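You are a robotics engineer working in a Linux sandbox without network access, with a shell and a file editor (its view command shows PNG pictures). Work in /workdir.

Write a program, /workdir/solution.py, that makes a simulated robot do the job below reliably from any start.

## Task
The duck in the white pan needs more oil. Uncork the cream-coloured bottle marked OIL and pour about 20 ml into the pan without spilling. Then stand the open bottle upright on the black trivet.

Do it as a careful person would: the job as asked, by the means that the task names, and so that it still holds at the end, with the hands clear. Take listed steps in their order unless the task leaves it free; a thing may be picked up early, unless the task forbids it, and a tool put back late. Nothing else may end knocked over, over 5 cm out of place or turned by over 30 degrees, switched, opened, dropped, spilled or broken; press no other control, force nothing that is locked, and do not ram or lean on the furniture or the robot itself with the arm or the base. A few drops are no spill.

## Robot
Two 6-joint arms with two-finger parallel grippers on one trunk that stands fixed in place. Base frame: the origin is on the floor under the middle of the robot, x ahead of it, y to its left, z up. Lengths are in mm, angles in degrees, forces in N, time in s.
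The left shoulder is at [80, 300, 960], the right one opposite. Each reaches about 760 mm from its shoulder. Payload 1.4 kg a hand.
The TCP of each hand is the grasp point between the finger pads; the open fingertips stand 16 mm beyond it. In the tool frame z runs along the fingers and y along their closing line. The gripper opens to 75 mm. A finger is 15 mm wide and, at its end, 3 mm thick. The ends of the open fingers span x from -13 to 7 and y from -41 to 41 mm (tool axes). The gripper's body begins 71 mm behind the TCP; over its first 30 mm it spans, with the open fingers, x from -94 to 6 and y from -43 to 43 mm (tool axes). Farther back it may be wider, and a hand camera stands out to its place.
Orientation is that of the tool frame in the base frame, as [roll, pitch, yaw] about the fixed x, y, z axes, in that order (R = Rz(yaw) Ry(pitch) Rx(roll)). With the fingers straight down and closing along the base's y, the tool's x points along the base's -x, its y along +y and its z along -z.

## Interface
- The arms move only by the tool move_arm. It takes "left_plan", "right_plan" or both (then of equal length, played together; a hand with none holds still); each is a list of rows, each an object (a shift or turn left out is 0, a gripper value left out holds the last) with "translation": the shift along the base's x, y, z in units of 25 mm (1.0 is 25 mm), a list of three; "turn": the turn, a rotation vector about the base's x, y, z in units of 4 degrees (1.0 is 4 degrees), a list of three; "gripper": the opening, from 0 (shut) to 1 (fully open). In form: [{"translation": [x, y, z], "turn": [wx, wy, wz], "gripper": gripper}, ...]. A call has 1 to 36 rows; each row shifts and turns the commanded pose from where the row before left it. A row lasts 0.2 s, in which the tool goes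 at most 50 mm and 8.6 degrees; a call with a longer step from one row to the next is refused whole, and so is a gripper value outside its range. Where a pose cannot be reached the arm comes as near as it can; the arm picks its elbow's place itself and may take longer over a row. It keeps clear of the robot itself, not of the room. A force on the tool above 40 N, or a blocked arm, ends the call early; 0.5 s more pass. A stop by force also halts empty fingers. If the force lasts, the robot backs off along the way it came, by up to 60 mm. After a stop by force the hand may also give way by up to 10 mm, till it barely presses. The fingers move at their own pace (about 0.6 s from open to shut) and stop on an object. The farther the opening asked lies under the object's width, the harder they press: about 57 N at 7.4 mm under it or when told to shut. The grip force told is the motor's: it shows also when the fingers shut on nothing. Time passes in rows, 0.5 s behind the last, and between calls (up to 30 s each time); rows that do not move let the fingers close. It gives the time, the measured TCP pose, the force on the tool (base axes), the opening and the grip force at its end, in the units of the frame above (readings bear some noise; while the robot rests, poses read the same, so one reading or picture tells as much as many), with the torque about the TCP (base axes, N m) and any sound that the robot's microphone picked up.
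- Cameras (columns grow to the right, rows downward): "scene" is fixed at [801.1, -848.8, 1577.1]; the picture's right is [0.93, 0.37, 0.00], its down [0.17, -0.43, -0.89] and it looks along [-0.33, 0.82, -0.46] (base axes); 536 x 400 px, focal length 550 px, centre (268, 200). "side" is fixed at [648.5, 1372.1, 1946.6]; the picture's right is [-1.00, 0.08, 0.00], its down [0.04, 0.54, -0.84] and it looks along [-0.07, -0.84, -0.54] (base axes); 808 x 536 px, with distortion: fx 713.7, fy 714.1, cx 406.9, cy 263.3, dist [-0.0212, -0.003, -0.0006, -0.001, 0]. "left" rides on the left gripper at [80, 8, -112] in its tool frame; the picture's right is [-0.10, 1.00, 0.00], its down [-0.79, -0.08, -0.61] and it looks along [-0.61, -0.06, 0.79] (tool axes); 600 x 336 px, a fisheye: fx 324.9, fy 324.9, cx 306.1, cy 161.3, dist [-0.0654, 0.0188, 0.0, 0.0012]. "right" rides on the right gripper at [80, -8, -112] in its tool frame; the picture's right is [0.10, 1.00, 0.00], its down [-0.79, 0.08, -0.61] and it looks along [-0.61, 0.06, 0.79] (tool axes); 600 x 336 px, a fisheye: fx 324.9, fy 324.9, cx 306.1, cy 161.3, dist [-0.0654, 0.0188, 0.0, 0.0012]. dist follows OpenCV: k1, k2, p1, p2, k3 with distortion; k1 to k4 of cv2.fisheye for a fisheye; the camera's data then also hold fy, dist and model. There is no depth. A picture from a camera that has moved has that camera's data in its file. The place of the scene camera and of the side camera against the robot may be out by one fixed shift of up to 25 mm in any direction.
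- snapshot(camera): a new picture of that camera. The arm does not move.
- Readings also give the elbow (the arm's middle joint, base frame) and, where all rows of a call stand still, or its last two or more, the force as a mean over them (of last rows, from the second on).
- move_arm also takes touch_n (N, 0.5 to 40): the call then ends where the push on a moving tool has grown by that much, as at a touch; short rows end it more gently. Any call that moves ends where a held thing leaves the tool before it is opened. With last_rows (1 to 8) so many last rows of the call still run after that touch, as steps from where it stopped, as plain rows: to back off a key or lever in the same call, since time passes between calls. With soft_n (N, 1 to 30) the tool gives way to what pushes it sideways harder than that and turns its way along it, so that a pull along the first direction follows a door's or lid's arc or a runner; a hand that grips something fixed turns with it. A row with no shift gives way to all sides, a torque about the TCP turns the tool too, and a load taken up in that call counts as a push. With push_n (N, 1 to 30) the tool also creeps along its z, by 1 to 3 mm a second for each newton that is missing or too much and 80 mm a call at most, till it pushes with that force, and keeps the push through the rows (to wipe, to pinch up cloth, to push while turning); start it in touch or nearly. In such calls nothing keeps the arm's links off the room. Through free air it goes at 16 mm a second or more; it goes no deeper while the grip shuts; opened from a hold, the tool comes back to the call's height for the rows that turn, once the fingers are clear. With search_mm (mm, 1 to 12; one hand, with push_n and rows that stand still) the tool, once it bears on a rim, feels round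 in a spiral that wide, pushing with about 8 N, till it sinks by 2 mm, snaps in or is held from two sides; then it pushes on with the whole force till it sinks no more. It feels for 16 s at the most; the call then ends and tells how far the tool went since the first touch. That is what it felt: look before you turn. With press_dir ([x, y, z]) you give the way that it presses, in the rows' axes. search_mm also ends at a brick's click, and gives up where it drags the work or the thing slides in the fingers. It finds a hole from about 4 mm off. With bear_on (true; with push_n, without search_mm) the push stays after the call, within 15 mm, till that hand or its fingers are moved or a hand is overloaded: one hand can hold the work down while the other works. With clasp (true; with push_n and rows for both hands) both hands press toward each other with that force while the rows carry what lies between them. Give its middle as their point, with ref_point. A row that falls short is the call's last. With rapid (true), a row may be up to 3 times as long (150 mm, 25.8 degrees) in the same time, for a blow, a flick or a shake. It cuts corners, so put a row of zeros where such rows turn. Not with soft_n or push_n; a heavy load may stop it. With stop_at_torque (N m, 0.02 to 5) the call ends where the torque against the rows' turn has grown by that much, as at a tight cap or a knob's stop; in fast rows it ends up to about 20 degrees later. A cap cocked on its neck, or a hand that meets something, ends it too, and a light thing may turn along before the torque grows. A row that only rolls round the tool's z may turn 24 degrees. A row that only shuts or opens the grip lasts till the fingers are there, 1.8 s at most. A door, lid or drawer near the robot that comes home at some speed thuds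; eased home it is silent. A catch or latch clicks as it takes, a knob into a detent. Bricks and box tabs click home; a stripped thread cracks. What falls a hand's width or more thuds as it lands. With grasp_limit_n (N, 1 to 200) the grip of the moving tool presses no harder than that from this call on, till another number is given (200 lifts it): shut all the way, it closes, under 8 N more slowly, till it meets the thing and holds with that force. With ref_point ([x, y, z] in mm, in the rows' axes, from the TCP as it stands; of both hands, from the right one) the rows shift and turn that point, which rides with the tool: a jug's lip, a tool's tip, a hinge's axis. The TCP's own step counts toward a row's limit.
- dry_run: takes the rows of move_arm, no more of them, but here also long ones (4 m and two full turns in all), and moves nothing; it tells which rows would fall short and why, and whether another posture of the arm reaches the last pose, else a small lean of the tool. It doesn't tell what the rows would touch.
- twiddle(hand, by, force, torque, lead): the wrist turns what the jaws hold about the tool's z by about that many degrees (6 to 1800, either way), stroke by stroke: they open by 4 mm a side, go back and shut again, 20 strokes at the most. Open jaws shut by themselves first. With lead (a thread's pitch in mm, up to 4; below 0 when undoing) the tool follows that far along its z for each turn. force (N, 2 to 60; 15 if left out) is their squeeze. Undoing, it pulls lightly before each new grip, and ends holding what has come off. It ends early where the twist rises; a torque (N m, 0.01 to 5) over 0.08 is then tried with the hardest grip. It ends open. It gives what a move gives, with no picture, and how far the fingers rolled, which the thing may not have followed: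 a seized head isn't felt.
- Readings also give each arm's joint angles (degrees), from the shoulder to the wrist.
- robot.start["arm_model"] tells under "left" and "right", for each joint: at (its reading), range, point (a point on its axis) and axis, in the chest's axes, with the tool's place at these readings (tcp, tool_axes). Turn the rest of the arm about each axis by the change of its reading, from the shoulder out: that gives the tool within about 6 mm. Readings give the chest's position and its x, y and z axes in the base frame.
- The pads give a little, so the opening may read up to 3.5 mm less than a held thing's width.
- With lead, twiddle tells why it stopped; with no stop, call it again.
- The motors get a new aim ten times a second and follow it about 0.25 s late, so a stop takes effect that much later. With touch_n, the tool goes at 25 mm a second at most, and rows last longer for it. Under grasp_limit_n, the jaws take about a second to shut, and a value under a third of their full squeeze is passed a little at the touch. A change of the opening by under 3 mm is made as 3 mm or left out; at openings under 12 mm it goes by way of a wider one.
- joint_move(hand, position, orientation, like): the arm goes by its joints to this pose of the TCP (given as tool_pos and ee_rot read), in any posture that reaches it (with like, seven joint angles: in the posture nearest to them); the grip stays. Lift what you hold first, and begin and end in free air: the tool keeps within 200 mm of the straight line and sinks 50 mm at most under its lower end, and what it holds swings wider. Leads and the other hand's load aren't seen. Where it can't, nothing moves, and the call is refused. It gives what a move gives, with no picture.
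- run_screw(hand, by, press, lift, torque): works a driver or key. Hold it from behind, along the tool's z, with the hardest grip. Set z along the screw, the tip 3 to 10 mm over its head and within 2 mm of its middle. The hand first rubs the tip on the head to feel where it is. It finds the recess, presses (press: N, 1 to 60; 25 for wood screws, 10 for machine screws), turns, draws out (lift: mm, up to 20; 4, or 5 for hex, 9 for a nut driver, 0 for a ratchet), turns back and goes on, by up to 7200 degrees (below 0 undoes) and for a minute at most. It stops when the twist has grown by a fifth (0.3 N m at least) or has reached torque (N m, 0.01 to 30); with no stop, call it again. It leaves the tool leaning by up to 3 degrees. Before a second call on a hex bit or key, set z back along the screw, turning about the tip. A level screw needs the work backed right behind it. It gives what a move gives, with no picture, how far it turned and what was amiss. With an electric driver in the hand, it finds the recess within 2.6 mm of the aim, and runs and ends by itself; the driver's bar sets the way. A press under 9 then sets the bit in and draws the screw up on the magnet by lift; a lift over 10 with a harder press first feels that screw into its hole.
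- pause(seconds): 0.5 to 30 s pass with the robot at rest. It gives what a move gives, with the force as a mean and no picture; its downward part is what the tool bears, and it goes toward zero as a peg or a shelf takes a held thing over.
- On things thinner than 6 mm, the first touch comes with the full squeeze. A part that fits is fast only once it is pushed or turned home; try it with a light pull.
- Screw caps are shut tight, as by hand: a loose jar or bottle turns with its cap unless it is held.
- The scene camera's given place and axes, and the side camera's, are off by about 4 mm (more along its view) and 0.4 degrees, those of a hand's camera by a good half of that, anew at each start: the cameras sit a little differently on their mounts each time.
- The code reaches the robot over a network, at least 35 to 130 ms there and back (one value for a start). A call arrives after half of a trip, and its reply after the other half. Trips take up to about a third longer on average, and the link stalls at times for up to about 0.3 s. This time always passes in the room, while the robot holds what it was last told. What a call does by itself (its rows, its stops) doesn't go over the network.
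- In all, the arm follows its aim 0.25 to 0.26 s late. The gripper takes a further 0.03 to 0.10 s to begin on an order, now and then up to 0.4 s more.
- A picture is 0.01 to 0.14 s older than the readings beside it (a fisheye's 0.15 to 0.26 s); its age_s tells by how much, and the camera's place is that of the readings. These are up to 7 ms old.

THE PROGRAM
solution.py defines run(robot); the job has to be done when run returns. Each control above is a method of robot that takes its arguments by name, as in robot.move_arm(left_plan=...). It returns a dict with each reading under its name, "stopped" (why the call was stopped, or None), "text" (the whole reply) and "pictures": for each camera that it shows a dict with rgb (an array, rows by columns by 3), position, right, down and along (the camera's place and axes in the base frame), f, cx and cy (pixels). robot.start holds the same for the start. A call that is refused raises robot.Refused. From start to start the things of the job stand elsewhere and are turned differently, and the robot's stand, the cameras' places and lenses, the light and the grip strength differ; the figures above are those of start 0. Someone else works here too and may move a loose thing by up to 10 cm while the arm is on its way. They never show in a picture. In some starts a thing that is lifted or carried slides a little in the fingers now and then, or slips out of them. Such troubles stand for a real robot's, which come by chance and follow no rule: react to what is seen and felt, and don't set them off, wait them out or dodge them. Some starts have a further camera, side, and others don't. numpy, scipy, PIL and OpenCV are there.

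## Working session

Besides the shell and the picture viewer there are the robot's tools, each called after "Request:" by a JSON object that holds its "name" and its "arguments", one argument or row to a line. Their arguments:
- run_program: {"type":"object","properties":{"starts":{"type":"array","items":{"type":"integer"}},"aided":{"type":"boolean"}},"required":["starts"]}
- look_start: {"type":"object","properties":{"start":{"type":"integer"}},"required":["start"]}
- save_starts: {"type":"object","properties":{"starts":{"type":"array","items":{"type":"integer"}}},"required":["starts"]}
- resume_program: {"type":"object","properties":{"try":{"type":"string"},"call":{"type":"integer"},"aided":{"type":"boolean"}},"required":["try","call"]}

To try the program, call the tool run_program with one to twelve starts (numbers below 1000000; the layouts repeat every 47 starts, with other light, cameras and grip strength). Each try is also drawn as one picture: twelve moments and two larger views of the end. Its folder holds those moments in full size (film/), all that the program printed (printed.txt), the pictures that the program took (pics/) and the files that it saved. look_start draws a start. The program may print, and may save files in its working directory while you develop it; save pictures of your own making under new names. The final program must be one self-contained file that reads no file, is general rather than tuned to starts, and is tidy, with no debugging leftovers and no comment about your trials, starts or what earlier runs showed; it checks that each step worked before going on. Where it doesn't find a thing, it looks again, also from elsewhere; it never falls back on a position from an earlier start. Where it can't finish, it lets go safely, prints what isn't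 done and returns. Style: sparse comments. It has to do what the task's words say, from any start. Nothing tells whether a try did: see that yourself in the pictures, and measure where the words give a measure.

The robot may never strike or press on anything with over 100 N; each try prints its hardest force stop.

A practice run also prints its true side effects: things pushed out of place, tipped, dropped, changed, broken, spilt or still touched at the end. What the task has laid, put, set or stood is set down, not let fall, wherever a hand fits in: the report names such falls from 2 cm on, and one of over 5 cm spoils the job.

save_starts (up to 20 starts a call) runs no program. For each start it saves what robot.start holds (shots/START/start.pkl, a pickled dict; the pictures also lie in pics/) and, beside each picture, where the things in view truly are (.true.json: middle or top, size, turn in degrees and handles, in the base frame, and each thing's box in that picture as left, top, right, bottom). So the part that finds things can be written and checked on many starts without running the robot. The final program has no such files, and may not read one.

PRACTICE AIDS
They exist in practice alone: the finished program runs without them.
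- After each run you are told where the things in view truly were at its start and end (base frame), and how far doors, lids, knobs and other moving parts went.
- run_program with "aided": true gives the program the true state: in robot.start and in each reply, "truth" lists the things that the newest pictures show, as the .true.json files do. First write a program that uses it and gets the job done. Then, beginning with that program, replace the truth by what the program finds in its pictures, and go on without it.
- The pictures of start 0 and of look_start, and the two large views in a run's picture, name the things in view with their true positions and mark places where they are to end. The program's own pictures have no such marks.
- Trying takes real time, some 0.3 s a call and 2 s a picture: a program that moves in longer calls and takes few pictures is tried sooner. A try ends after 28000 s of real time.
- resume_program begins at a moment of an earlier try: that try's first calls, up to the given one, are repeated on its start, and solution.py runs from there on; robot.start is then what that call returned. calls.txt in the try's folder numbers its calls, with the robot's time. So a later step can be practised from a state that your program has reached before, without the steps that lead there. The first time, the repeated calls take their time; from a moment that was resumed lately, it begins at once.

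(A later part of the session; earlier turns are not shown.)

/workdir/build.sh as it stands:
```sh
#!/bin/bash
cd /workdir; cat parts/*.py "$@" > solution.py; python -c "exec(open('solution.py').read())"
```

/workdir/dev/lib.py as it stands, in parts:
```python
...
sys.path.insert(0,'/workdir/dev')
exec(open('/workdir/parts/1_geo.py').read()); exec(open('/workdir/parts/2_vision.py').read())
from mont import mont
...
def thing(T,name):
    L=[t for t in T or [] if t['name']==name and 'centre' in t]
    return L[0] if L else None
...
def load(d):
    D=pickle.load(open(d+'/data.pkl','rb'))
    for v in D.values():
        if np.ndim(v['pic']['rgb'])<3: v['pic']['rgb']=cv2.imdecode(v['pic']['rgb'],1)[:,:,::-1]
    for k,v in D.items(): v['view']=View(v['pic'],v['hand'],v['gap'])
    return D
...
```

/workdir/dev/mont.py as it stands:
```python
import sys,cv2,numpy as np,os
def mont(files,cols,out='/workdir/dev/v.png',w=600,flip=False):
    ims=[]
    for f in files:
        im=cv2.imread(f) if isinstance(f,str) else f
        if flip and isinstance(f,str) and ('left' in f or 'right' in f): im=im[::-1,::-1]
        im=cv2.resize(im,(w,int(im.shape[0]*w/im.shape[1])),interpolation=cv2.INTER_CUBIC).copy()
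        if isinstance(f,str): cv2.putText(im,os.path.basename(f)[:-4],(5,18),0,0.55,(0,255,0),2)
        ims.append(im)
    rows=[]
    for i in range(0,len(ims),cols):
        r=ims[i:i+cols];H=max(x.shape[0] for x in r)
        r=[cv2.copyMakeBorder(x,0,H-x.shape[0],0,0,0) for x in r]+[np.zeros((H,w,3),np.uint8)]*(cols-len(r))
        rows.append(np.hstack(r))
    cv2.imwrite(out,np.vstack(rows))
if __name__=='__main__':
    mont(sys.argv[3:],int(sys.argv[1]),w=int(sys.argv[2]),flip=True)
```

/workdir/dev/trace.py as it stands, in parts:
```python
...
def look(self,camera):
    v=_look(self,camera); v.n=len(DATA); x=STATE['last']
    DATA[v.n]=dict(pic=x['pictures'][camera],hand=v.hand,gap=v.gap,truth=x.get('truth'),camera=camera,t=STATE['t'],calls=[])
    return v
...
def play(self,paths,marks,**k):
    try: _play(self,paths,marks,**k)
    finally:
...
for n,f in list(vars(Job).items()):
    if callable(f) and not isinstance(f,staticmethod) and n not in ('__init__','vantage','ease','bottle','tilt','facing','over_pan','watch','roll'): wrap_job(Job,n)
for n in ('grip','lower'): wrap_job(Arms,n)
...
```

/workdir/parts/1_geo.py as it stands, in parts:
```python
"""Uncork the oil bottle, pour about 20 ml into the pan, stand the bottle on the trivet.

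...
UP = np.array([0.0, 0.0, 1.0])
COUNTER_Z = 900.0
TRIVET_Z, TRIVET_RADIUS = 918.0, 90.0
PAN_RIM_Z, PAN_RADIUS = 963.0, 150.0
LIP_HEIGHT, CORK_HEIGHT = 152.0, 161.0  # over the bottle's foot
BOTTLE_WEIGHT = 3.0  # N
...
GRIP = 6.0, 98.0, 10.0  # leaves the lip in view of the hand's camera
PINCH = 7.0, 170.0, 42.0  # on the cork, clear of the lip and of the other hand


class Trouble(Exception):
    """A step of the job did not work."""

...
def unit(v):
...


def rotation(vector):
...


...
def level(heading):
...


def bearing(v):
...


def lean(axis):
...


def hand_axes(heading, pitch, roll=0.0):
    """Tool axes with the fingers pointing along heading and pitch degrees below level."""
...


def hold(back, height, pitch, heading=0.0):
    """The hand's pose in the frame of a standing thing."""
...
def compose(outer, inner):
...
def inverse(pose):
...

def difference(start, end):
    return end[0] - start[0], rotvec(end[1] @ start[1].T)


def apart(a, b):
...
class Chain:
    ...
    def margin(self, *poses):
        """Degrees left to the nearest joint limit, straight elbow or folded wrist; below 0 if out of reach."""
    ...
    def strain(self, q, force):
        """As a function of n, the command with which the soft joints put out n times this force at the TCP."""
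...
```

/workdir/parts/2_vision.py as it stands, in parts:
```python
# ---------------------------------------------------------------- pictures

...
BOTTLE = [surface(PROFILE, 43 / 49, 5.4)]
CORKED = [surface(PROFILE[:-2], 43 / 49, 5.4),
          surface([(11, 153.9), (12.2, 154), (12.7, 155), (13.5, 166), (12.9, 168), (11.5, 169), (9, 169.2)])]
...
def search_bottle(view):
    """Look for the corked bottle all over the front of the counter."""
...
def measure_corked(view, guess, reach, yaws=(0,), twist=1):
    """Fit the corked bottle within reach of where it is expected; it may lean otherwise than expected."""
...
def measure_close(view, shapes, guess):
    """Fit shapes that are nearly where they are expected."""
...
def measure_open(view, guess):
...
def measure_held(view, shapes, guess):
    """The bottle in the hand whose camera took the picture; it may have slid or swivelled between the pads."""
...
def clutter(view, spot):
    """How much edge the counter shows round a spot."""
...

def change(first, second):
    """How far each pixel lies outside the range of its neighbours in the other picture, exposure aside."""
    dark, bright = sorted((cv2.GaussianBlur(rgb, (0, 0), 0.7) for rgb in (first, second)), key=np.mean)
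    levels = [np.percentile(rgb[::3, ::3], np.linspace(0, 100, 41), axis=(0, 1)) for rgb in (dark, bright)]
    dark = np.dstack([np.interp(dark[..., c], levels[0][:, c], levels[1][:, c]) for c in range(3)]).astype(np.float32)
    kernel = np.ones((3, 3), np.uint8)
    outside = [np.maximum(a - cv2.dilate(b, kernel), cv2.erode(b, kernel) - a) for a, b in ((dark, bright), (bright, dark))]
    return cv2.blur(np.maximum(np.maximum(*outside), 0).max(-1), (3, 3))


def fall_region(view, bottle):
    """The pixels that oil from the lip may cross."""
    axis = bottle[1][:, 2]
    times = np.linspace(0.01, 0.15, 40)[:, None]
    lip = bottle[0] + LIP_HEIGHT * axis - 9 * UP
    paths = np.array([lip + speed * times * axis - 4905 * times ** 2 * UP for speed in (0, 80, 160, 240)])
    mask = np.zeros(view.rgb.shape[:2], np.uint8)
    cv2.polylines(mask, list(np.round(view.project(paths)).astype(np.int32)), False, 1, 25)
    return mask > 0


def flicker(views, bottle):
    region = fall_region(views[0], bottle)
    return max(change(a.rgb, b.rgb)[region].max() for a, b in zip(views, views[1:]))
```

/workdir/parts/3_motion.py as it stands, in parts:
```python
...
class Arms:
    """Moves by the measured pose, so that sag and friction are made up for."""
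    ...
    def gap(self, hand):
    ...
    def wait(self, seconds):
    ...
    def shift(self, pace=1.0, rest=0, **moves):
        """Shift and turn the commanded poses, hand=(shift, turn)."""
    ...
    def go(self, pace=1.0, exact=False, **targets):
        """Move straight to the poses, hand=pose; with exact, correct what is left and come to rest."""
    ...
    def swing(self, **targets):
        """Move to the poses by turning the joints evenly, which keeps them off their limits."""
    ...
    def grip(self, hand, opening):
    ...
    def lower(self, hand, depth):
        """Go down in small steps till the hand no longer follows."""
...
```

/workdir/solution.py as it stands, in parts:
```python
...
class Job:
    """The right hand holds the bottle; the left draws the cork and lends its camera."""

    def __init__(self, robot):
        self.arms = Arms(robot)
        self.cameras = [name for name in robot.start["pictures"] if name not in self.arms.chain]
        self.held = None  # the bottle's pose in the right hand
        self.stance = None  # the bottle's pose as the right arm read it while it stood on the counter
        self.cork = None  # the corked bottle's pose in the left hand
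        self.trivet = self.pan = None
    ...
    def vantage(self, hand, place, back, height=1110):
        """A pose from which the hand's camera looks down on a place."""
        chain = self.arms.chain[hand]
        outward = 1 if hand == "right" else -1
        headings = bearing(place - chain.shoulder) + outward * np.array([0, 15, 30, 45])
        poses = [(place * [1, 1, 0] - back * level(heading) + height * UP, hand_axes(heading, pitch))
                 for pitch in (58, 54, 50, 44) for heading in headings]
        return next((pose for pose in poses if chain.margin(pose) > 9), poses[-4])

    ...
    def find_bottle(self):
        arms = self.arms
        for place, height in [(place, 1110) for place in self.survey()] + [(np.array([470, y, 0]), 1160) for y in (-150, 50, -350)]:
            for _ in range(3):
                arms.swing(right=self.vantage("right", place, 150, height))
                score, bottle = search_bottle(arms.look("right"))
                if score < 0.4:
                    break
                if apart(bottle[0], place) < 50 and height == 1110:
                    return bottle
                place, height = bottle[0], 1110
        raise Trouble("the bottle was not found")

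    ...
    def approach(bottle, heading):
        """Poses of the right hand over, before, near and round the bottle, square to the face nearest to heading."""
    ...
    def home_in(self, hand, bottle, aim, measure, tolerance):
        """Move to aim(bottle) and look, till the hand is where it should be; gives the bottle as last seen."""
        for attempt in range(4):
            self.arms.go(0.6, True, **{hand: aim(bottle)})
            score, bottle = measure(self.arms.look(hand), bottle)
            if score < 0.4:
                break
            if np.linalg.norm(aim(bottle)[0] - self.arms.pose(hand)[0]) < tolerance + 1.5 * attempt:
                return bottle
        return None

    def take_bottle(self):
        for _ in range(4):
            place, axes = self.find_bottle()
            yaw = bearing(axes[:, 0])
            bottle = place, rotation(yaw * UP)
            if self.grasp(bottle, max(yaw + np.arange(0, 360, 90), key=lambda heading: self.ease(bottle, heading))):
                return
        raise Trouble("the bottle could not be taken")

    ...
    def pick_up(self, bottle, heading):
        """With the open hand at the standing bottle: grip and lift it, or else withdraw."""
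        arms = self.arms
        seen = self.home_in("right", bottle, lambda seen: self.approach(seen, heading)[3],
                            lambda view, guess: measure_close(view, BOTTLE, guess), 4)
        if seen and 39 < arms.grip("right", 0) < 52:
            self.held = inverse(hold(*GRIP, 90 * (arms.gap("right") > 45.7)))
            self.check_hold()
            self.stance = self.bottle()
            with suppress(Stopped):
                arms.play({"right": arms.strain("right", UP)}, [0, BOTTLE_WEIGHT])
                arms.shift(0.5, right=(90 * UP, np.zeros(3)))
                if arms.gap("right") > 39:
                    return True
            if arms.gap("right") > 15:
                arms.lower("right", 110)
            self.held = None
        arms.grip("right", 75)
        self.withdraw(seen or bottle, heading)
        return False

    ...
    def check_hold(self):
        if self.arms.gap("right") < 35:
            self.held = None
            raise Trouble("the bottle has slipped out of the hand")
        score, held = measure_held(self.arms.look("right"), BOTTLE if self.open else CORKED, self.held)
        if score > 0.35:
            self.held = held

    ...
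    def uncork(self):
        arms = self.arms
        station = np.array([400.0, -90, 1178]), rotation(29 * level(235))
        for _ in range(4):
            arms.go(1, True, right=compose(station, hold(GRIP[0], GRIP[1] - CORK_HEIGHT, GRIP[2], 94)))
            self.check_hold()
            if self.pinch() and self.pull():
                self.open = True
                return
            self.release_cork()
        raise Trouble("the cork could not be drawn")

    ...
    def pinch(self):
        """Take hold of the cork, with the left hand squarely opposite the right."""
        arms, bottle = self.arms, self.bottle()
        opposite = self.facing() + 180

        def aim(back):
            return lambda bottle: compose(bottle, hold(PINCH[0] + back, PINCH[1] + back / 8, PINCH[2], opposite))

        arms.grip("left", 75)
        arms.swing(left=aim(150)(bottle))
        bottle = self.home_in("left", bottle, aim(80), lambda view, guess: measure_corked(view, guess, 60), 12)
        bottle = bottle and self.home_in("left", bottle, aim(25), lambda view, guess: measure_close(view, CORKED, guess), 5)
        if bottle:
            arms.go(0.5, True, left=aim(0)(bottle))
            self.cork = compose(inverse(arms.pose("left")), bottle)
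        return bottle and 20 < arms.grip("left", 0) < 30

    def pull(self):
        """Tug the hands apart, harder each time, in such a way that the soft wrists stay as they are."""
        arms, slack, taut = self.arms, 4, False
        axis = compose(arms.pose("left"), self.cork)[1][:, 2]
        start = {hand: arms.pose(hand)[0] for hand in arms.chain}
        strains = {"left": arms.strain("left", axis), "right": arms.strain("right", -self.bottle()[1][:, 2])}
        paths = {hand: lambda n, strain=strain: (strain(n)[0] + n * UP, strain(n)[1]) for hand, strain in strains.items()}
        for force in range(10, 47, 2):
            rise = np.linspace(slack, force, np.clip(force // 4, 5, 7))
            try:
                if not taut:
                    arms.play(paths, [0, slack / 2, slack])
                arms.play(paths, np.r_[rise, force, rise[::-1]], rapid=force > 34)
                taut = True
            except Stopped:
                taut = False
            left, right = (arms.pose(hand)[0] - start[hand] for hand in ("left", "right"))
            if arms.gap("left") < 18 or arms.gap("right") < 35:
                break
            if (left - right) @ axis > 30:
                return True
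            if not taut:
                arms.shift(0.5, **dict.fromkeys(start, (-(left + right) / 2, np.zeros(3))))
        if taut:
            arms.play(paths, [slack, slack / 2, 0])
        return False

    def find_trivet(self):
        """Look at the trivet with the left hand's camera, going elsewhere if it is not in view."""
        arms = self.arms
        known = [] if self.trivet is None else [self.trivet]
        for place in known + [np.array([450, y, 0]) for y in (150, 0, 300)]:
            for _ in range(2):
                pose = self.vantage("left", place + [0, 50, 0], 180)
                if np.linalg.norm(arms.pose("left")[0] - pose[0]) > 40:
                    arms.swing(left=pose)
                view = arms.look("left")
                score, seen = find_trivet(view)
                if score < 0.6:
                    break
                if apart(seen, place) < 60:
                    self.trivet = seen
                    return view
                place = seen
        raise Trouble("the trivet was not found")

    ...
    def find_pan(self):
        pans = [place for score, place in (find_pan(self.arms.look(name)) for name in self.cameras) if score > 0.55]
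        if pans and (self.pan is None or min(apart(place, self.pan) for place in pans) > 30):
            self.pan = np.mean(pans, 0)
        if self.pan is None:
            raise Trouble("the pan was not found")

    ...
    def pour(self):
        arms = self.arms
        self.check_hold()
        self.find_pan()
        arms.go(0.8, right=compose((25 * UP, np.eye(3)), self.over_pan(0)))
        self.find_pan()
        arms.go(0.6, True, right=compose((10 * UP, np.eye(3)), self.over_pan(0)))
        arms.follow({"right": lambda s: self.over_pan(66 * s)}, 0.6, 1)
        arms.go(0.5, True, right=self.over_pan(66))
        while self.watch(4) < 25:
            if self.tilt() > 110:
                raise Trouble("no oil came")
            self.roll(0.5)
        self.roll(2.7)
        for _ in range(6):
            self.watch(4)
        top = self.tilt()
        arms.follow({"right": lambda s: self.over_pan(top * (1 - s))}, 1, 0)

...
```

View /workdir/dev/v.png

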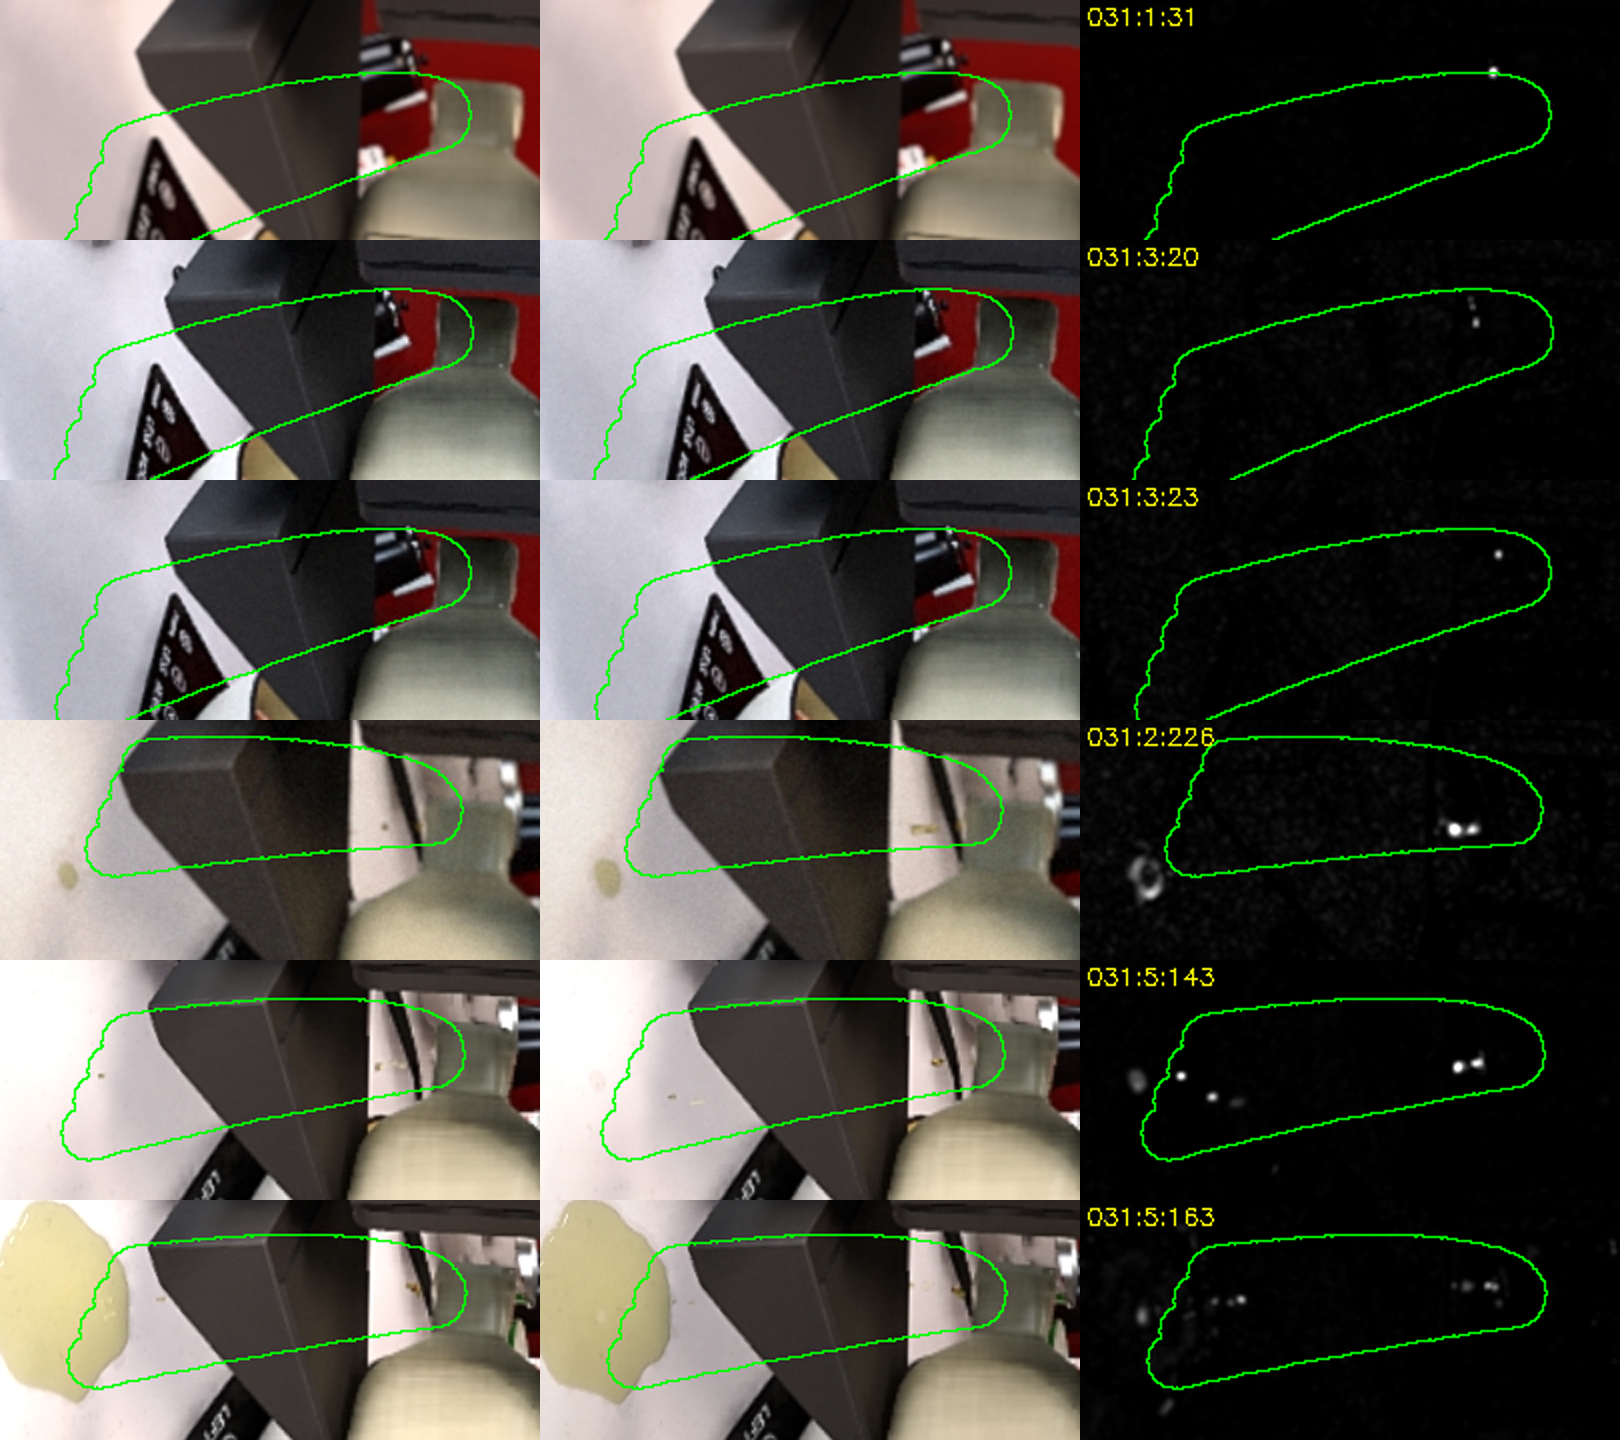

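```bash
cd /workdir/dev; cat > skew.py <<'E'
from lib import *
for d in sorted(glob.glob('/workdir/runs/'+sys.argv[1])):
    D=load(d); H=[(v,c[2]) for v in D.values() for c in v['calls'] if c[0]=='measure_held']
    F=[v for v in D.values() if 'first' in v and thing(v['truth'],'oil bottle')]
    if not F: continue
    g=[x for x in H if abs(x[0]['hand'][0][2]-1000)<60 and lean(compose(x[0]['hand'],x[1][1])[1][:,2])<15][-1]
    st=compose(g[0]['hand'],g[1][1]); up=g[0]['hand'][1].T@UP; ax=g[1][1][1][:,2]
    rollskew=np.degrees(np.arctan2(up[1],-up[0])-np.arctan2(ax[1],-ax[0]))
    e=[thing(v['truth'],'oil bottle')['tilt']-lean(v['bottle'][1][:,2]) for v in F]
    v=F[-1]; tr=thing(v['truth'],'oil bottle')['centre']
    print(os.path.basename(d),'true-read %.1f rollskew %.1f head %.0f'%(np.mean(e),rollskew,bearing(g[0]['hand'][1][:,2])),'sag %.0f'%(st[0][2]-900),'read-true',v['bottle'][0]+76*v['bottle'][1][:,2]-tr)
E
python skew.py '03[01]*'
cat > fs.py <<'E'
from lib import *
def feats(first,second):
    dark, bright = sorted((cv2.GaussianBlur(rgb, (0, 0), 0.7) for rgb in (first, second)), key=np.mean)
    levels = [np.percentile(rgb[::3, ::3], np.linspace(0, 100, 41), axis=(0, 1)) for rgb in (dark, bright)]
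    dark = np.dstack([np.interp(dark[..., c], levels[0][:, c], levels[1][:, c]) for c in range(3)]).astype(np.float32)
    M=np.array([[1/3,1/3,1/3],[1,-1,0],[.5,.5,-1]],np.float32).T
    dark,bright=dark@M,bright@M
    kernel = np.ones((3, 3), np.uint8)
    outside = [np.maximum(a - cv2.dilate(b, kernel), cv2.erode(b, kernel) - a) for a, b in ((dark, bright), (bright, dark))]
    return cv2.blur(np.maximum(np.maximum(*outside), 0), (3, 3))
for d in sorted(glob.glob('/workdir/runs/'+sys.argv[1])):
    D=load(d); print(d); out=[]
    for f in sorted({v['first'] for v in D.values() if 'first' in v}):
        V=[v['view'] for v in D.values() if v.get('first')==f]; reg=fall_region(V[0],D[f]['bottle']); t=time.time()
        C=np.array([feats(a.rgb,b.rgb)[reg].max(0) for a,b in zip(V,V[1:])])
        out.append((C[:,0].max(),'%d tilt %.1f '%(f,lean(D[f]['bottle'][1][:,2]))+' | '.join('%3.0f %3.0f %3.0f'%tuple(c) for c in C)))
    for m,l in out:
        if m>14: print(l)
    print('quiet',out[0][1])
E
python fs.py '03[01]*'
```

```text
030_start10 true-read -1.2 rollskew -3.6 head 49 sag 24 read-true [-15.    4.2  28.1]
030_start4 true-read -1.0 rollskew 0.2 head -9 sag 4 read-true [3.1 1.6 7.6]
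031_start1 true-read 1.0 rollskew 1.3 head -7 sag -7 read-true [ 2.8 -4.6 -2.5]
031_start2 true-read -1.9 rollskew -2.3 head 62 sag -2 read-true [-2.2 -6.1  6.5]
031_start3 true-read -1.7 rollskew -0.3 head 19 sag 7 read-true [ 2.2  2.6 10. ]
031_start5 true-read 7.5 rollskew 6.4 head 62 sag 5 read-true [-4.3 -8.2  2.5]
/workdir/runs/030_start10
quiet 23 tilt 65.0   5   2   2 |   3   3   2 |   3   3   2
/workdir/runs/030_start4
26 tilt 67.0   5   3   3 |   8   2   2 |  17   2   2
quiet 14 tilt 64.4   4   3   2 |   4   3   2 |   3   3   2
/workdir/runs/031_start1
30 tilt 66.6   1   1   1 |  35   1   1 |  12   1   1
quiet 14 tilt 64.8  12   3   3 |  11   2   1 |   3   2   1
/workdir/runs/031_start2
18 tilt 65.1   4   3   2 |  18   3   2 |   3   3   3
26 tilt 66.0  17   3   3 |   4   3   2 |   4   3   2
62 tilt 70.0   5   3   3 |  15   3   2 |   4   8   3
74 tilt 71.6  22   6   5 |   4   3   2 |   7   3   2
114 tilt 76.1   4   2   7 |  19   3   6 |   4   3   2
226 tilt 89.6  53   4  27 |  41   6  33 |  31   6  32
230 tilt 91.8  47   8  39 |  58  12  44 |  77   9  47
234 tilt 91.8  43   6  39 |  25   3  11 |  53   8  33
238 tilt 91.8  45   7  35 |  59   5  30 |  48   8  40
242 tilt 91.8  65   4  24 |  78   5  25 |  81   7  35
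246 tilt 91.8  71   3  26 |  71   4  29 |  80   7  31
250 tilt 91.8  42   3  12 |  49   5  14 |  47   5  19
quiet 14 tilt 64.3   4   3   3 |   4   3   3 |   4   2   2
/workdir/runs/031_start3
15 tilt 64.5  14   2   2 |   3   2   2 |   8   2   4
19 tilt 65.1  17   3   3 |  23   2   2 |   6   2   2
23 tilt 67.8  28   8   2 |   4   2   1 |   6   2   2
35 tilt 67.8  15   2   2 |   3   2   2 |  18   3   4
39 tilt 67.8  17   2   2 |   6   2   2 |   5   2   2
quiet 15 tilt 64.5  14   2   2 |   3   2   2 |   8   2   4
/workdir/runs/031_start5
39 tilt 67.3   8   2   2 |   1   1   1 |  15   3   1
143 tilt 79.9  53   7  22 |  27   5  30 |  27   7  16
147 tilt 82.3  93   7  59 | 100  16  66 | 110  14  57
151 tilt 82.3 113  19  66 |  83  18  62 |  78   6  40
155 tilt 82.3  87   8  60 |  49   8  26 |  52   9  32
159 tilt 82.3  56  13  40 |  93   7  48 |  89   6  45
163 tilt 82.3  19  11  18 |  33  10  33 |  32   2  20
167 tilt 82.3  52   5  31 |  26   3  16 |  65   8  23
quiet 15 tilt 64.4   5   2   1 |   3   1   1 |   1   1   1
```

```bash
cd /workdir; python - <<'E'
import pickle
st=pickle.load(open('shots/0/start.pkl','rb')); print([k for k in st])
E
cat > parts/4_job.py <<'E'
# ---------------------------------------------------------------- the job

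class Job:
    """The right hand holds the bottle; the left draws the cork and lends its camera."""

    def __init__(self, robot):
        self.arms = Arms(robot)
        self.cameras = [name for name in robot.start["pictures"] if name not in self.arms.chain]
        self.trivet = self.pan = None
        self.held = None  # the bottle's pose in the right hand
        self.cork = None  # the corked bottle's pose in the left hand
        self.stance = None  # the bottle's pose as the right arm read it while it stood on the counter
        self.skew = 0.0  # how much farther the right hand is rolled than it reads
        self.open = False

    def vantage(self, hand, place, back, height=1110):
        """A pose from which the hand's camera looks down on a place."""
        chain = self.arms.chain[hand]
        outward = 1 if hand == "right" else -1
        headings = bearing(place - chain.shoulder) + outward * np.array([0, 15, 30, 45])
        poses = [(place * [1, 1, 0] - back * level(heading) + height * UP, hand_axes(heading, pitch))
                 for pitch in (58, 54, 50, 44) for heading in headings]
        return next((pose for pose in poses if chain.margin(pose) > 9), poses[-4])

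    def survey(self):
        """Note where the fixed cameras see the trivet and the pan; gives the places where they see the bottle."""
        views = [self.arms.look(name) for name in self.cameras]
        trivets = [place for score, place in map(find_trivet, views) if score > 0.6]
        pans = [place for score, place in map(find_pan, views) if score > 0.7]
        self.trivet = np.mean(trivets, 0) if trivets else self.trivet
        self.pan = np.mean(pans, 0) if pans else self.pan
        return [pose[0] for score, pose in sorted(map(search_bottle, views), key=lambda found: -found[0]) if score > 0.3]

    def home_in(self, hand, bottle, aim, measure, tolerance):
        """Move to aim(bottle) and look, till the hand is where it should be; gives the bottle as last seen."""
        for attempt in range(4):
            self.arms.go(0.6, True, **{hand: aim(bottle)})
            score, bottle = measure(self.arms.look(hand), bottle)
            if score < 0.4:
                break
            if np.linalg.norm(aim(bottle)[0] - self.arms.pose(hand)[0]) < tolerance + 1.5 * attempt:
                return bottle
        return None

    # ------------------------------------------------------------ taking and setting down the bottle

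    def find_bottle(self):
        arms = self.arms
        elsewhere = [(np.array([470, y, 0]), 1160) for y in (-150, 50, -350)]
        for place, height in [(place, 1110) for place in self.survey()] + elsewhere:
            for _ in range(3):
                arms.swing(right=self.vantage("right", place, 150, height))
                score, bottle = search_bottle(arms.look("right"))
                if score < 0.4:
                    break
                if apart(bottle[0], place) < 50 and height == 1110:
                    return bottle
                place, height = bottle[0], 1110
        raise Trouble("the bottle was not found")

    def take_bottle(self):
        for _ in range(5):
            place, axes = self.find_bottle()
            yaw = bearing(axes[:, 0])
            bottle = place, rotation(yaw * UP)
            if self.grasp(bottle, max(yaw + np.arange(0, 360, 90), key=lambda heading: self.ease(bottle, heading))):
                return
        raise Trouble("the bottle could not be taken")

    def ease(self, bottle, heading):
        chain = self.arms.chain["right"]
        if level(heading) @ unit(bottle[0] - chain.shoulder) < 0.3:
            return -100
        over_trivet = self.trivet is not None and apart(bottle[0] - 130 * level(heading), self.trivet) < TRIVET_RADIUS + 35
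        return chain.margin(*(approach(bottle, heading, stage) for stage in (OVER, BEFORE, NEAR, GRIP))) - 20 * over_trivet

    def grasp(self, bottle, heading):
        arms = self.arms
        arms.go(right=approach(bottle, heading, OVER))
        if measure_corked(arms.look("right"), bottle, 50, (0, 90), 4)[0] < 0.4:
            return False
        seen = self.home_in("right", bottle, lambda seen: approach(seen, heading, BEFORE),
                            lambda view, guess: measure_corked(view, guess, 50, (0, 90), 4), 15)
        if seen is None:
            arms.go(0.6, right=approach(bottle, heading, OVER))
            return False
        arms.go(0.6, True, right=approach(seen, heading, NEAR))
        return self.pick_up(seen, heading)

    def pick_up(self, bottle, heading):
        """With the open hand at the standing bottle: grip and lift it, or else withdraw."""
        arms = self.arms
        seen = self.home_in("right", bottle, lambda seen: approach(seen, heading, GRIP),
                            lambda view, guess: measure_close(view, BOTTLE, guess), 4)
        if seen and 39 < arms.grip("right", 0) < 52:
            self.held = inverse(hold(*GRIP, 90 * (arms.gap("right") > 45.7)))
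            self.check_hold()
            self.stance = self.bottle()
            self.skew = np.degrees((UP - self.stance[1][:, 2]) @ arms.pose("right")[1][:, 1])
            with suppress(Stopped):
                arms.play({"right": arms.strain("right", UP)}, [0, BOTTLE_WEIGHT])
                arms.shift(0.5, right=(90 * UP, np.zeros(3)))
                if self.holding():
                    return True
            if arms.gap("right") > 15:
                arms.lower("right", 110)
            self.held = None
        arms.grip("right", 75)
        self.withdraw(seen or bottle, heading)
        return False

    def withdraw(self, bottle, heading):
        for stage in (NEAR, BEFORE, OVER):
            place, axes = approach(bottle, heading, stage)
            self.arms.go(0.6, right=(np.r_[place[:2], max(place[2], self.arms.pose("right")[0][2])], axes))

    def holding(self):
        return self.held is not None and self.arms.gap("right") > 37

    def check_hold(self):
        if not self.holding():
            raise Trouble("the bottle has slipped out of the hand")
        score, held = measure_held(self.arms.look("right"), BOTTLE if self.open else CORKED, self.held)
        if score > 0.35:
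            self.held = held

    def bottle(self):
        return compose(self.arms.pose("right"), self.held)

    def over(self, foot, height):
        """The hand's pose with the bottle truly upright, this high over a place."""
        turn = bearing(foot - self.arms.chain["right"].shoulder) - bearing(self.stance[1] @ self.held[1][2])
        sag = self.stance[0][2] - COUNTER_Z
        return compose((foot + (sag + height) * UP, rotation(turn * UP) @ self.stance[1]), inverse(self.held))

    def release_bottle(self):
        """Let go of the bottle that stands; gives its pose and the hand's heading."""
        arms = self.arms
        arms.play({"right": arms.strain("right", -UP)}, [0, 0.4 * BOTTLE_WEIGHT])
        bottle, self.held = self.bottle(), None
        arms.grip("right", 75)
        return bottle, bearing(arms.pose("right")[1][:, 2])

    def stand_on_counter(self):
        foot = np.r_[self.stance[0][:2], COUNTER_Z]
        if self.trivet is not None:
            foot[1] = min(foot[1], self.trivet[1] - 2 * TRIVET_RADIUS)
        self.arms.go(0.8, right=self.over(foot, 110))
        self.arms.go(0.6, True, right=self.over(foot, 25))
        self.arms.lower("right", 70)
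        return self.release_bottle()

    # ------------------------------------------------------------ the cork

    def uncork(self):
        arms = self.arms
        low = {hand: arms.pose(hand) for hand in arms.chain if arms.pose(hand)[0][2] < 1000}
        if low:
            arms.go(**{hand: (place * [1, 1, 0] + 1030 * UP, axes) for hand, (place, axes) in low.items()})
        station = np.array([400.0, -90, 1178]), rotation(29 * level(235))  # where both arms pull with little friction
        for _ in range(5):
            if not self.holding():
                self.take_bottle()
            with suppress(Stopped):
                arms.go(1, True, right=compose(station, hold(GRIP[0], GRIP[1] - CORK_HEIGHT, GRIP[2], 94)))
            if not self.holding():
                arms.grip("right", 75)
                continue
            self.check_hold()
            self.open = self.pinch() and self.pull()
            if self.open:
                return self.put_cork_down()
            self.release_cork()
        raise Trouble("the cork could not be drawn")

    def pinch(self):
        """Take hold of the cork, with the left hand squarely opposite the right."""
        arms, bottle = self.arms, self.bottle()
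        opposite = bearing(self.held[1][2]) + 180

        def aim(back):
            return lambda bottle: compose(bottle, hold(PINCH[0] + back, PINCH[1] + back / 8, PINCH[2], opposite))

        arms.swing(left=aim(150)(bottle))
        bottle = self.home_in("left", bottle, aim(80), lambda view, guess: measure_corked(view, guess, 60), 12)
        bottle = bottle and self.home_in("left", bottle, aim(25), lambda view, guess: measure_close(view, CORKED, guess), 5)
        if not bottle:
            return False
        arms.go(0.5, True, left=aim(0)(bottle))
        self.cork = compose(inverse(arms.pose("left")), bottle)
        return 20 < arms.grip("left", 0) < 30

    def pull(self):
        """Tug the hands apart, harder each time, in such a way that the soft wrists stay as they are."""
        arms, slack, taut = self.arms, 4, False
        axis = compose(arms.pose("left"), self.cork)[1][:, 2]
        start = {hand: arms.pose(hand)[0] for hand in arms.chain}
        strains = {"left": arms.strain("left", axis), "right": arms.strain("right", -self.bottle()[1][:, 2])}
        # Both hands also rise with the pull, so that the bottle's recoil stays clear of the counter.
        paths = {hand: lambda n, strain=strain: (strain(n)[0] + n * UP, strain(n)[1]) for hand, strain in strains.items()}
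        for force in range(10, 47, 2):
            rise = np.linspace(slack, force, np.clip(force // 4, 5, 7))
            try:
                if not taut:
                    arms.play(paths, [0, slack / 2, slack])
                arms.play(paths, np.r_[rise, force, rise[::-1]], rapid=force > 34)
                taut = True
            except Stopped:
                taut = False
            left, right = (arms.pose(hand)[0] - start[hand] for hand in ("left", "right"))
            gripping = arms.gap("left") > 18 and self.holding()
            if "pop" in arms.reading["text"] or gripping and (left - right) @ axis > 30:
                return True
            if not gripping:
                break
            if not taut:
                arms.shift(0.5, **dict.fromkeys(start, (-(left + right) / 2, np.zeros(3))))
        if taut:
            arms.play(paths, [slack, slack / 2, 0])
        return False

    def release_cork(self):
        self.cork = None
        self.arms.grip("left", 75)
        self.arms.shift(0.6, left=(40 * UP - 80 * self.arms.pose("left")[1][:, 2], np.zeros(3)))

    def put_cork_down(self):
        """Stand the cork on a bare spot of the counter, left of the trivet."""
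        arms = self.arms
        if self.holding():
            arms.go(0.7, right=(np.array([430.0, -190, 1085]), hand_axes(40, GRIP[2])))
        with suppress(Stopped):
            anchor = self.stance[0] * [1, 1, 0] + [0, 200, TRIVET_Z] if self.trivet is None else self.trivet
            arms.swing(left=self.vantage("left", anchor + [20, 170, 0], 180))
            view = arms.look("left")
            score, seen = find_trivet(view)
            if score > 0.6:
                anchor = self.trivet = seen
            spots = [anchor + [x, y, COUNTER_Z - TRIVET_Z] for y in (200, 240, 280) for x in (10, 40, 70)]
            spot = min(spots, key=lambda spot: max(clutter(view, spot), 0.03))
            spot[2] = max(COUNTER_Z, spot[2])
            axes = hand_axes(bearing(spot - arms.chain["left"].shoulder), PINCH[2] + 2)
            arms.go(left=(spot + 120 * UP, axes))
            arms.go(0.5, True, left=(spot + 68 * UP, axes))
            if arms.gap("left") > 18:
                arms.lower("left", 110)
        if arms.gap("left") < 18:
            print("The cork has slipped out of the hand.")
        self.cork = None
        arms.grip("left", 60)
        arms.shift(0.5, left=(80 * UP - 30 * arms.pose("left")[1][:, 2], np.zeros(3)))
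        arms.grip("left", 75)

    # ------------------------------------------------------------ pouring

    def lip_is_clear(self):
        """Whether the oil will miss the lower finger and be seen by the hand's camera."""
        x, _, z = self.held[0] + LIP_HEIGHT * self.held[1][:, 2]
        return 0.93 * z - x > 38 and 80 - x < 1.4 * (z + 112)

    def find_pan(self):
        pans = [place for score, place in (find_pan(self.arms.look(name)) for name in self.cameras) if score > 0.55]
        if pans and (self.pan is None or min(apart(place, self.pan) for place in pans) > 30):
            self.pan = np.mean(pans, 0)
        if self.pan is None:
            raise Trouble("the pan was not found")

    def over_pan(self, tilt, height=25):
        """The hand's pose with the bottle this high over the rim and its lip, once level, over the pan's near half."""
        shoulder = self.arms.chain["right"].shoulder * [1, 1, 0]
        reach = min(apart(self.pan, shoulder) - 45, 720)
        heading = bearing(self.pan - shoulder) - np.degrees((LIP_HEIGHT + 15 - self.held[0][0]) / reach)
        depth = 25 * np.sin(np.radians(tilt)) + self.held[0][0] * np.cos(np.radians(tilt))
        sag = self.stance[0][2] - COUNTER_Z
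        return (shoulder + reach * level(heading) + (PAN_RIM_Z + height + sag + depth) * UP,
                hand_axes(heading, GRIP[2], self.skew - tilt))

    def tilt(self):
        return lean(self.bottle()[1][:, 2]) + self.skew

    def roll(self, angle):
        axis = self.arms.pose("right")[1][:, 2]
        self.arms.play({"right": lambda s: (np.zeros(3), rotation(-s * axis))}, [0, angle, angle])

    def oil_runs(self):
        views = []
        for _ in range(4):
            views.append(self.arms.look("right"))
            time.sleep(0.05)
        return flicker(views, self.bottle()) > 10

    def pour(self):
        arms = self.arms
        self.find_trivet()
        self.check_hold()
        for _ in range(2):
            if not self.lip_is_clear() and not self.pick_up(*self.stand_on_counter()):
                raise Trouble("the bottle could not be gripped anew")
        self.find_pan()
        arms.go(0.8, right=self.over_pan(0, 50))
        self.find_pan()
        arms.go(0.6, True, right=self.over_pan(0, 35))
        arms.follow({"right": lambda s: self.over_pan(FIRST_TILT * s, 35 - 10 * s)}, 0.6, 1)
        arms.go(0.5, True, right=self.over_pan(FIRST_TILT))
        try:
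            self.dose()
        finally:
            top = self.tilt()
            arms.follow({"right": lambda s: self.over_pan(top * (1 - s), 25 + 25 * s)}, 1, 0)

    def dose(self):
        """Tip the bottle little by little till the first drops show, then by the further angle that lets out the dose."""
        arms = self.arms
        while self.tilt() < 105:
            if self.oil_runs():
                onset, begun = self.tilt(), arms.reading["t"]
                self.roll(DOSE_TILT)
                if onset + DOSE_TILT - self.tilt() > 0.2:
                    self.roll(onset + DOSE_TILT - self.tilt())
                if self.oil_runs():
                    arms.wait(0.5)
                    arms.wait(max(0.5, begun + DOSE_TIME - arms.reading["t"]))
                    return
            self.roll(0.5)
        raise Trouble("no oil came")

    # ------------------------------------------------------------ the trivet

    def find_trivet(self):
        """Look at the trivet with the left hand's camera, going elsewhere if it is not in view."""
        arms = self.arms
        known = [] if self.trivet is None else [self.trivet]
        for place in known + [np.array([450, y, 0]) for y in (150, 0, 300)]:
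            for _ in range(2):
                pose = self.vantage("left", place + [0, 50, 0], 180)
                if np.linalg.norm(arms.pose("left")[0] - pose[0]) > 40:
                    arms.swing(left=pose)
                score, seen = find_trivet(arms.look("left"))
                if score < 0.6:
                    break
                if apart(seen, place) < 60:
                    self.trivet = seen
                    return
                place = seen
        raise Trouble("the trivet was not found")

    def miss(self, bottle):
        """The level way from the bottle's foot to the trivet's middle, and the bottle, as the left camera sees them."""
        view = self.arms.look("left")
        found, trivet = find_trivet(view)
        score, seen = measure_open(view, bottle)
        seen = seen if score > 0.3 else None
        return (trivet - (seen or bottle)[0]) * [1, 1, 0] if found > 0.5 else None, seen

    def land(self):
        """Bring the bottle down on the trivet; gives whether it stands well on it."""
        arms = self.arms
        foot = np.r_[self.trivet[:2], TRIVET_Z]
        arms.go(right=self.over(foot, 100))
        for _ in range(3):
            arms.go(0.6, True, right=self.over(foot, 25))
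            miss, _ = self.miss(self.bottle())
            if miss is None or np.linalg.norm(miss) > 80:
                break
            if np.linalg.norm(miss) < 25:
                arms.lower("right", 70)
                miss, _ = self.miss(self.bottle())
                if miss is None or np.linalg.norm(miss) < 45:
                    return True
                break
            foot = foot + miss
        arms.go(0.6, right=self.over(foot, 100))
        arms.go(right=self.over(foot - [0, 220, 0], 100))
        return False

    def stand_on_trivet(self):
        for _ in range(3):
            self.check_hold()
            self.find_trivet()
            if self.land():
                break
        else:
            raise Trouble("the bottle could not be brought onto the trivet")
        bottle, heading = self.release_bottle()
        self.withdraw(bottle, heading)
        miss, seen = self.miss(bottle)
        if seen is None or miss is None or np.linalg.norm(miss) > TRIVET_RADIUS - 20:
            raise Trouble("the bottle is not seen standing on the trivet")

    def let_go(self):
        """Set down whatever the hands still hold."""
        if self.cork is not None:
            (self.put_cork_down if self.open else self.release_cork)()
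        if self.holding():
            self.withdraw(*self.stand_on_counter())


def run(robot):
    job = Job(robot)
    steps = [("uncork the bottle", job.uncork), ("pour the oil", job.pour),
             ("stand the bottle on the trivet", job.stand_on_trivet)]
    try:
        while steps:
            steps[0][1]()
            steps.pop(0)
    except (Trouble, robot.Refused) as trouble:
        print("Not done: %s (%s)." % (", ".join(name for name, _ in steps), trouble))
        try:
            job.let_go()
        except (Trouble, robot.Refused) as trouble:
            print("The hands could not be emptied (%s)." % trouble)
E
python - <<'E'
p='/workdir/parts/1_geo.py'; s=open(p).read()
s=s.replace('''PINCH = 7.0, 170.0, 42.0  # on the cork, clear of the lip and of the other hand
''','''PINCH = 7.0, 170.0, 42.0  # on the cork, clear of the lip and of the other hand
OVER, BEFORE, NEAR = (90, 205, 40), (62, 158, 30), (30, 122, 16)  # the way to GRIP
FIRST_TILT = 76.0  # no oil comes yet
DOSE_TILT, DOSE_TIME = 3.0, 9.0  # this much beyond the first drops, for this many seconds, lets out 20 ml
''')
s=s.replace('''def difference(start, end):''','''def approach(bottle, heading, stage):
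    """The hand's pose at a stage of its way to the bottle, square to the face that is nearest to heading."""
    return compose(bottle, hold(*stage, 90 * round(bearing(level(heading) @ bottle[1]) / 90)))


def difference(start, end):''')
open(p,'w').write(s)
p='/workdir/parts/2_vision.py'; s=open(p).read()
a=s.index('def change('); b=s.index('def fall_region')
s=s[:a]+'''def change(first, second):
    """How far each pixel's yellowness lies outside that of its neighbours in the other picture, exposure aside."""
    dark, bright = sorted((cv2.GaussianBlur(rgb, (0, 0), 0.7) for rgb in (first, second)), key=np.mean)
    levels = [np.percentile(rgb[::3, ::3], np.linspace(0, 100, 41), axis=(0, 1)) for rgb in (dark, bright)]
    dark = np.dstack([np.interp(dark[..., c], levels[0][:, c], levels[1][:, c]) for c in range(3)])
    pair, kernel = [rgb @ [0.5, 0.5, -1] for rgb in (dark, bright)], np.ones((3, 3), np.uint8)
    outside = [np.maximum(a - cv2.dilate(b, kernel), cv2.erode(b, kernel) - a) for a, b in (pair, pair[::-1])]
    return cv2.blur(np.maximum(np.maximum(*outside), 0), (3, 3))


'''+s[b:]
s=s.replace('return max(change(a.rgb, b.rgb)[region].max() for a, b in zip(views, views[1:]))','return np.median([change(a.rgb, b.rgb)[region].max() for a, b in zip(views, views[1:])])')
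open(p,'w').write(s)
p='/workdir/dev/trace.py'; s=open(p).read()
s=s.replace("'tilt','facing','over_pan','watch','roll')","'tilt','over','holding','over_pan','oil_runs','roll')")
open(p,'w').write(s)
E
cat > dev/onset.py <<'E'

def _dose(self):
    n=0
    while self.tilt()<93 and n<2:
        n+=self.oil_runs()
        if n==1: self.oil_runs()
        if n<2: self.roll(0.5)
    raise KeyboardInterrupt
Job.dose=_dose
_follow=Arms.follow
def follow(self,paths,pace,rest):
    import sys
    if sys.exc_info()[0] is KeyboardInterrupt: return
    _follow(self,paths,pace,rest)
Arms.follow=follow
_run2=_run
def _run(robot):
    try: _run2(robot)
    except KeyboardInterrupt: pass
E
./build.sh dev/trace.py dev/onset.py
```

```text
['stopped', 'text', 't', 'left_tool_pos', 'left_ee_rot', 'left_contact_force', 'left_wrist_torque', 'left_finger_gap', 'left_grasp_force', 'left_joint angles', 'left_elbow', 'right_tool_pos', 'right_ee_rot', 'right_contact_force', 'right_wrist_torque', 'right_finger_gap', 'right_grasp_force', 'right_joint angles', 'right_elbow', 'chest position', 'chest axes', 'pictures', 'arm_model']
```

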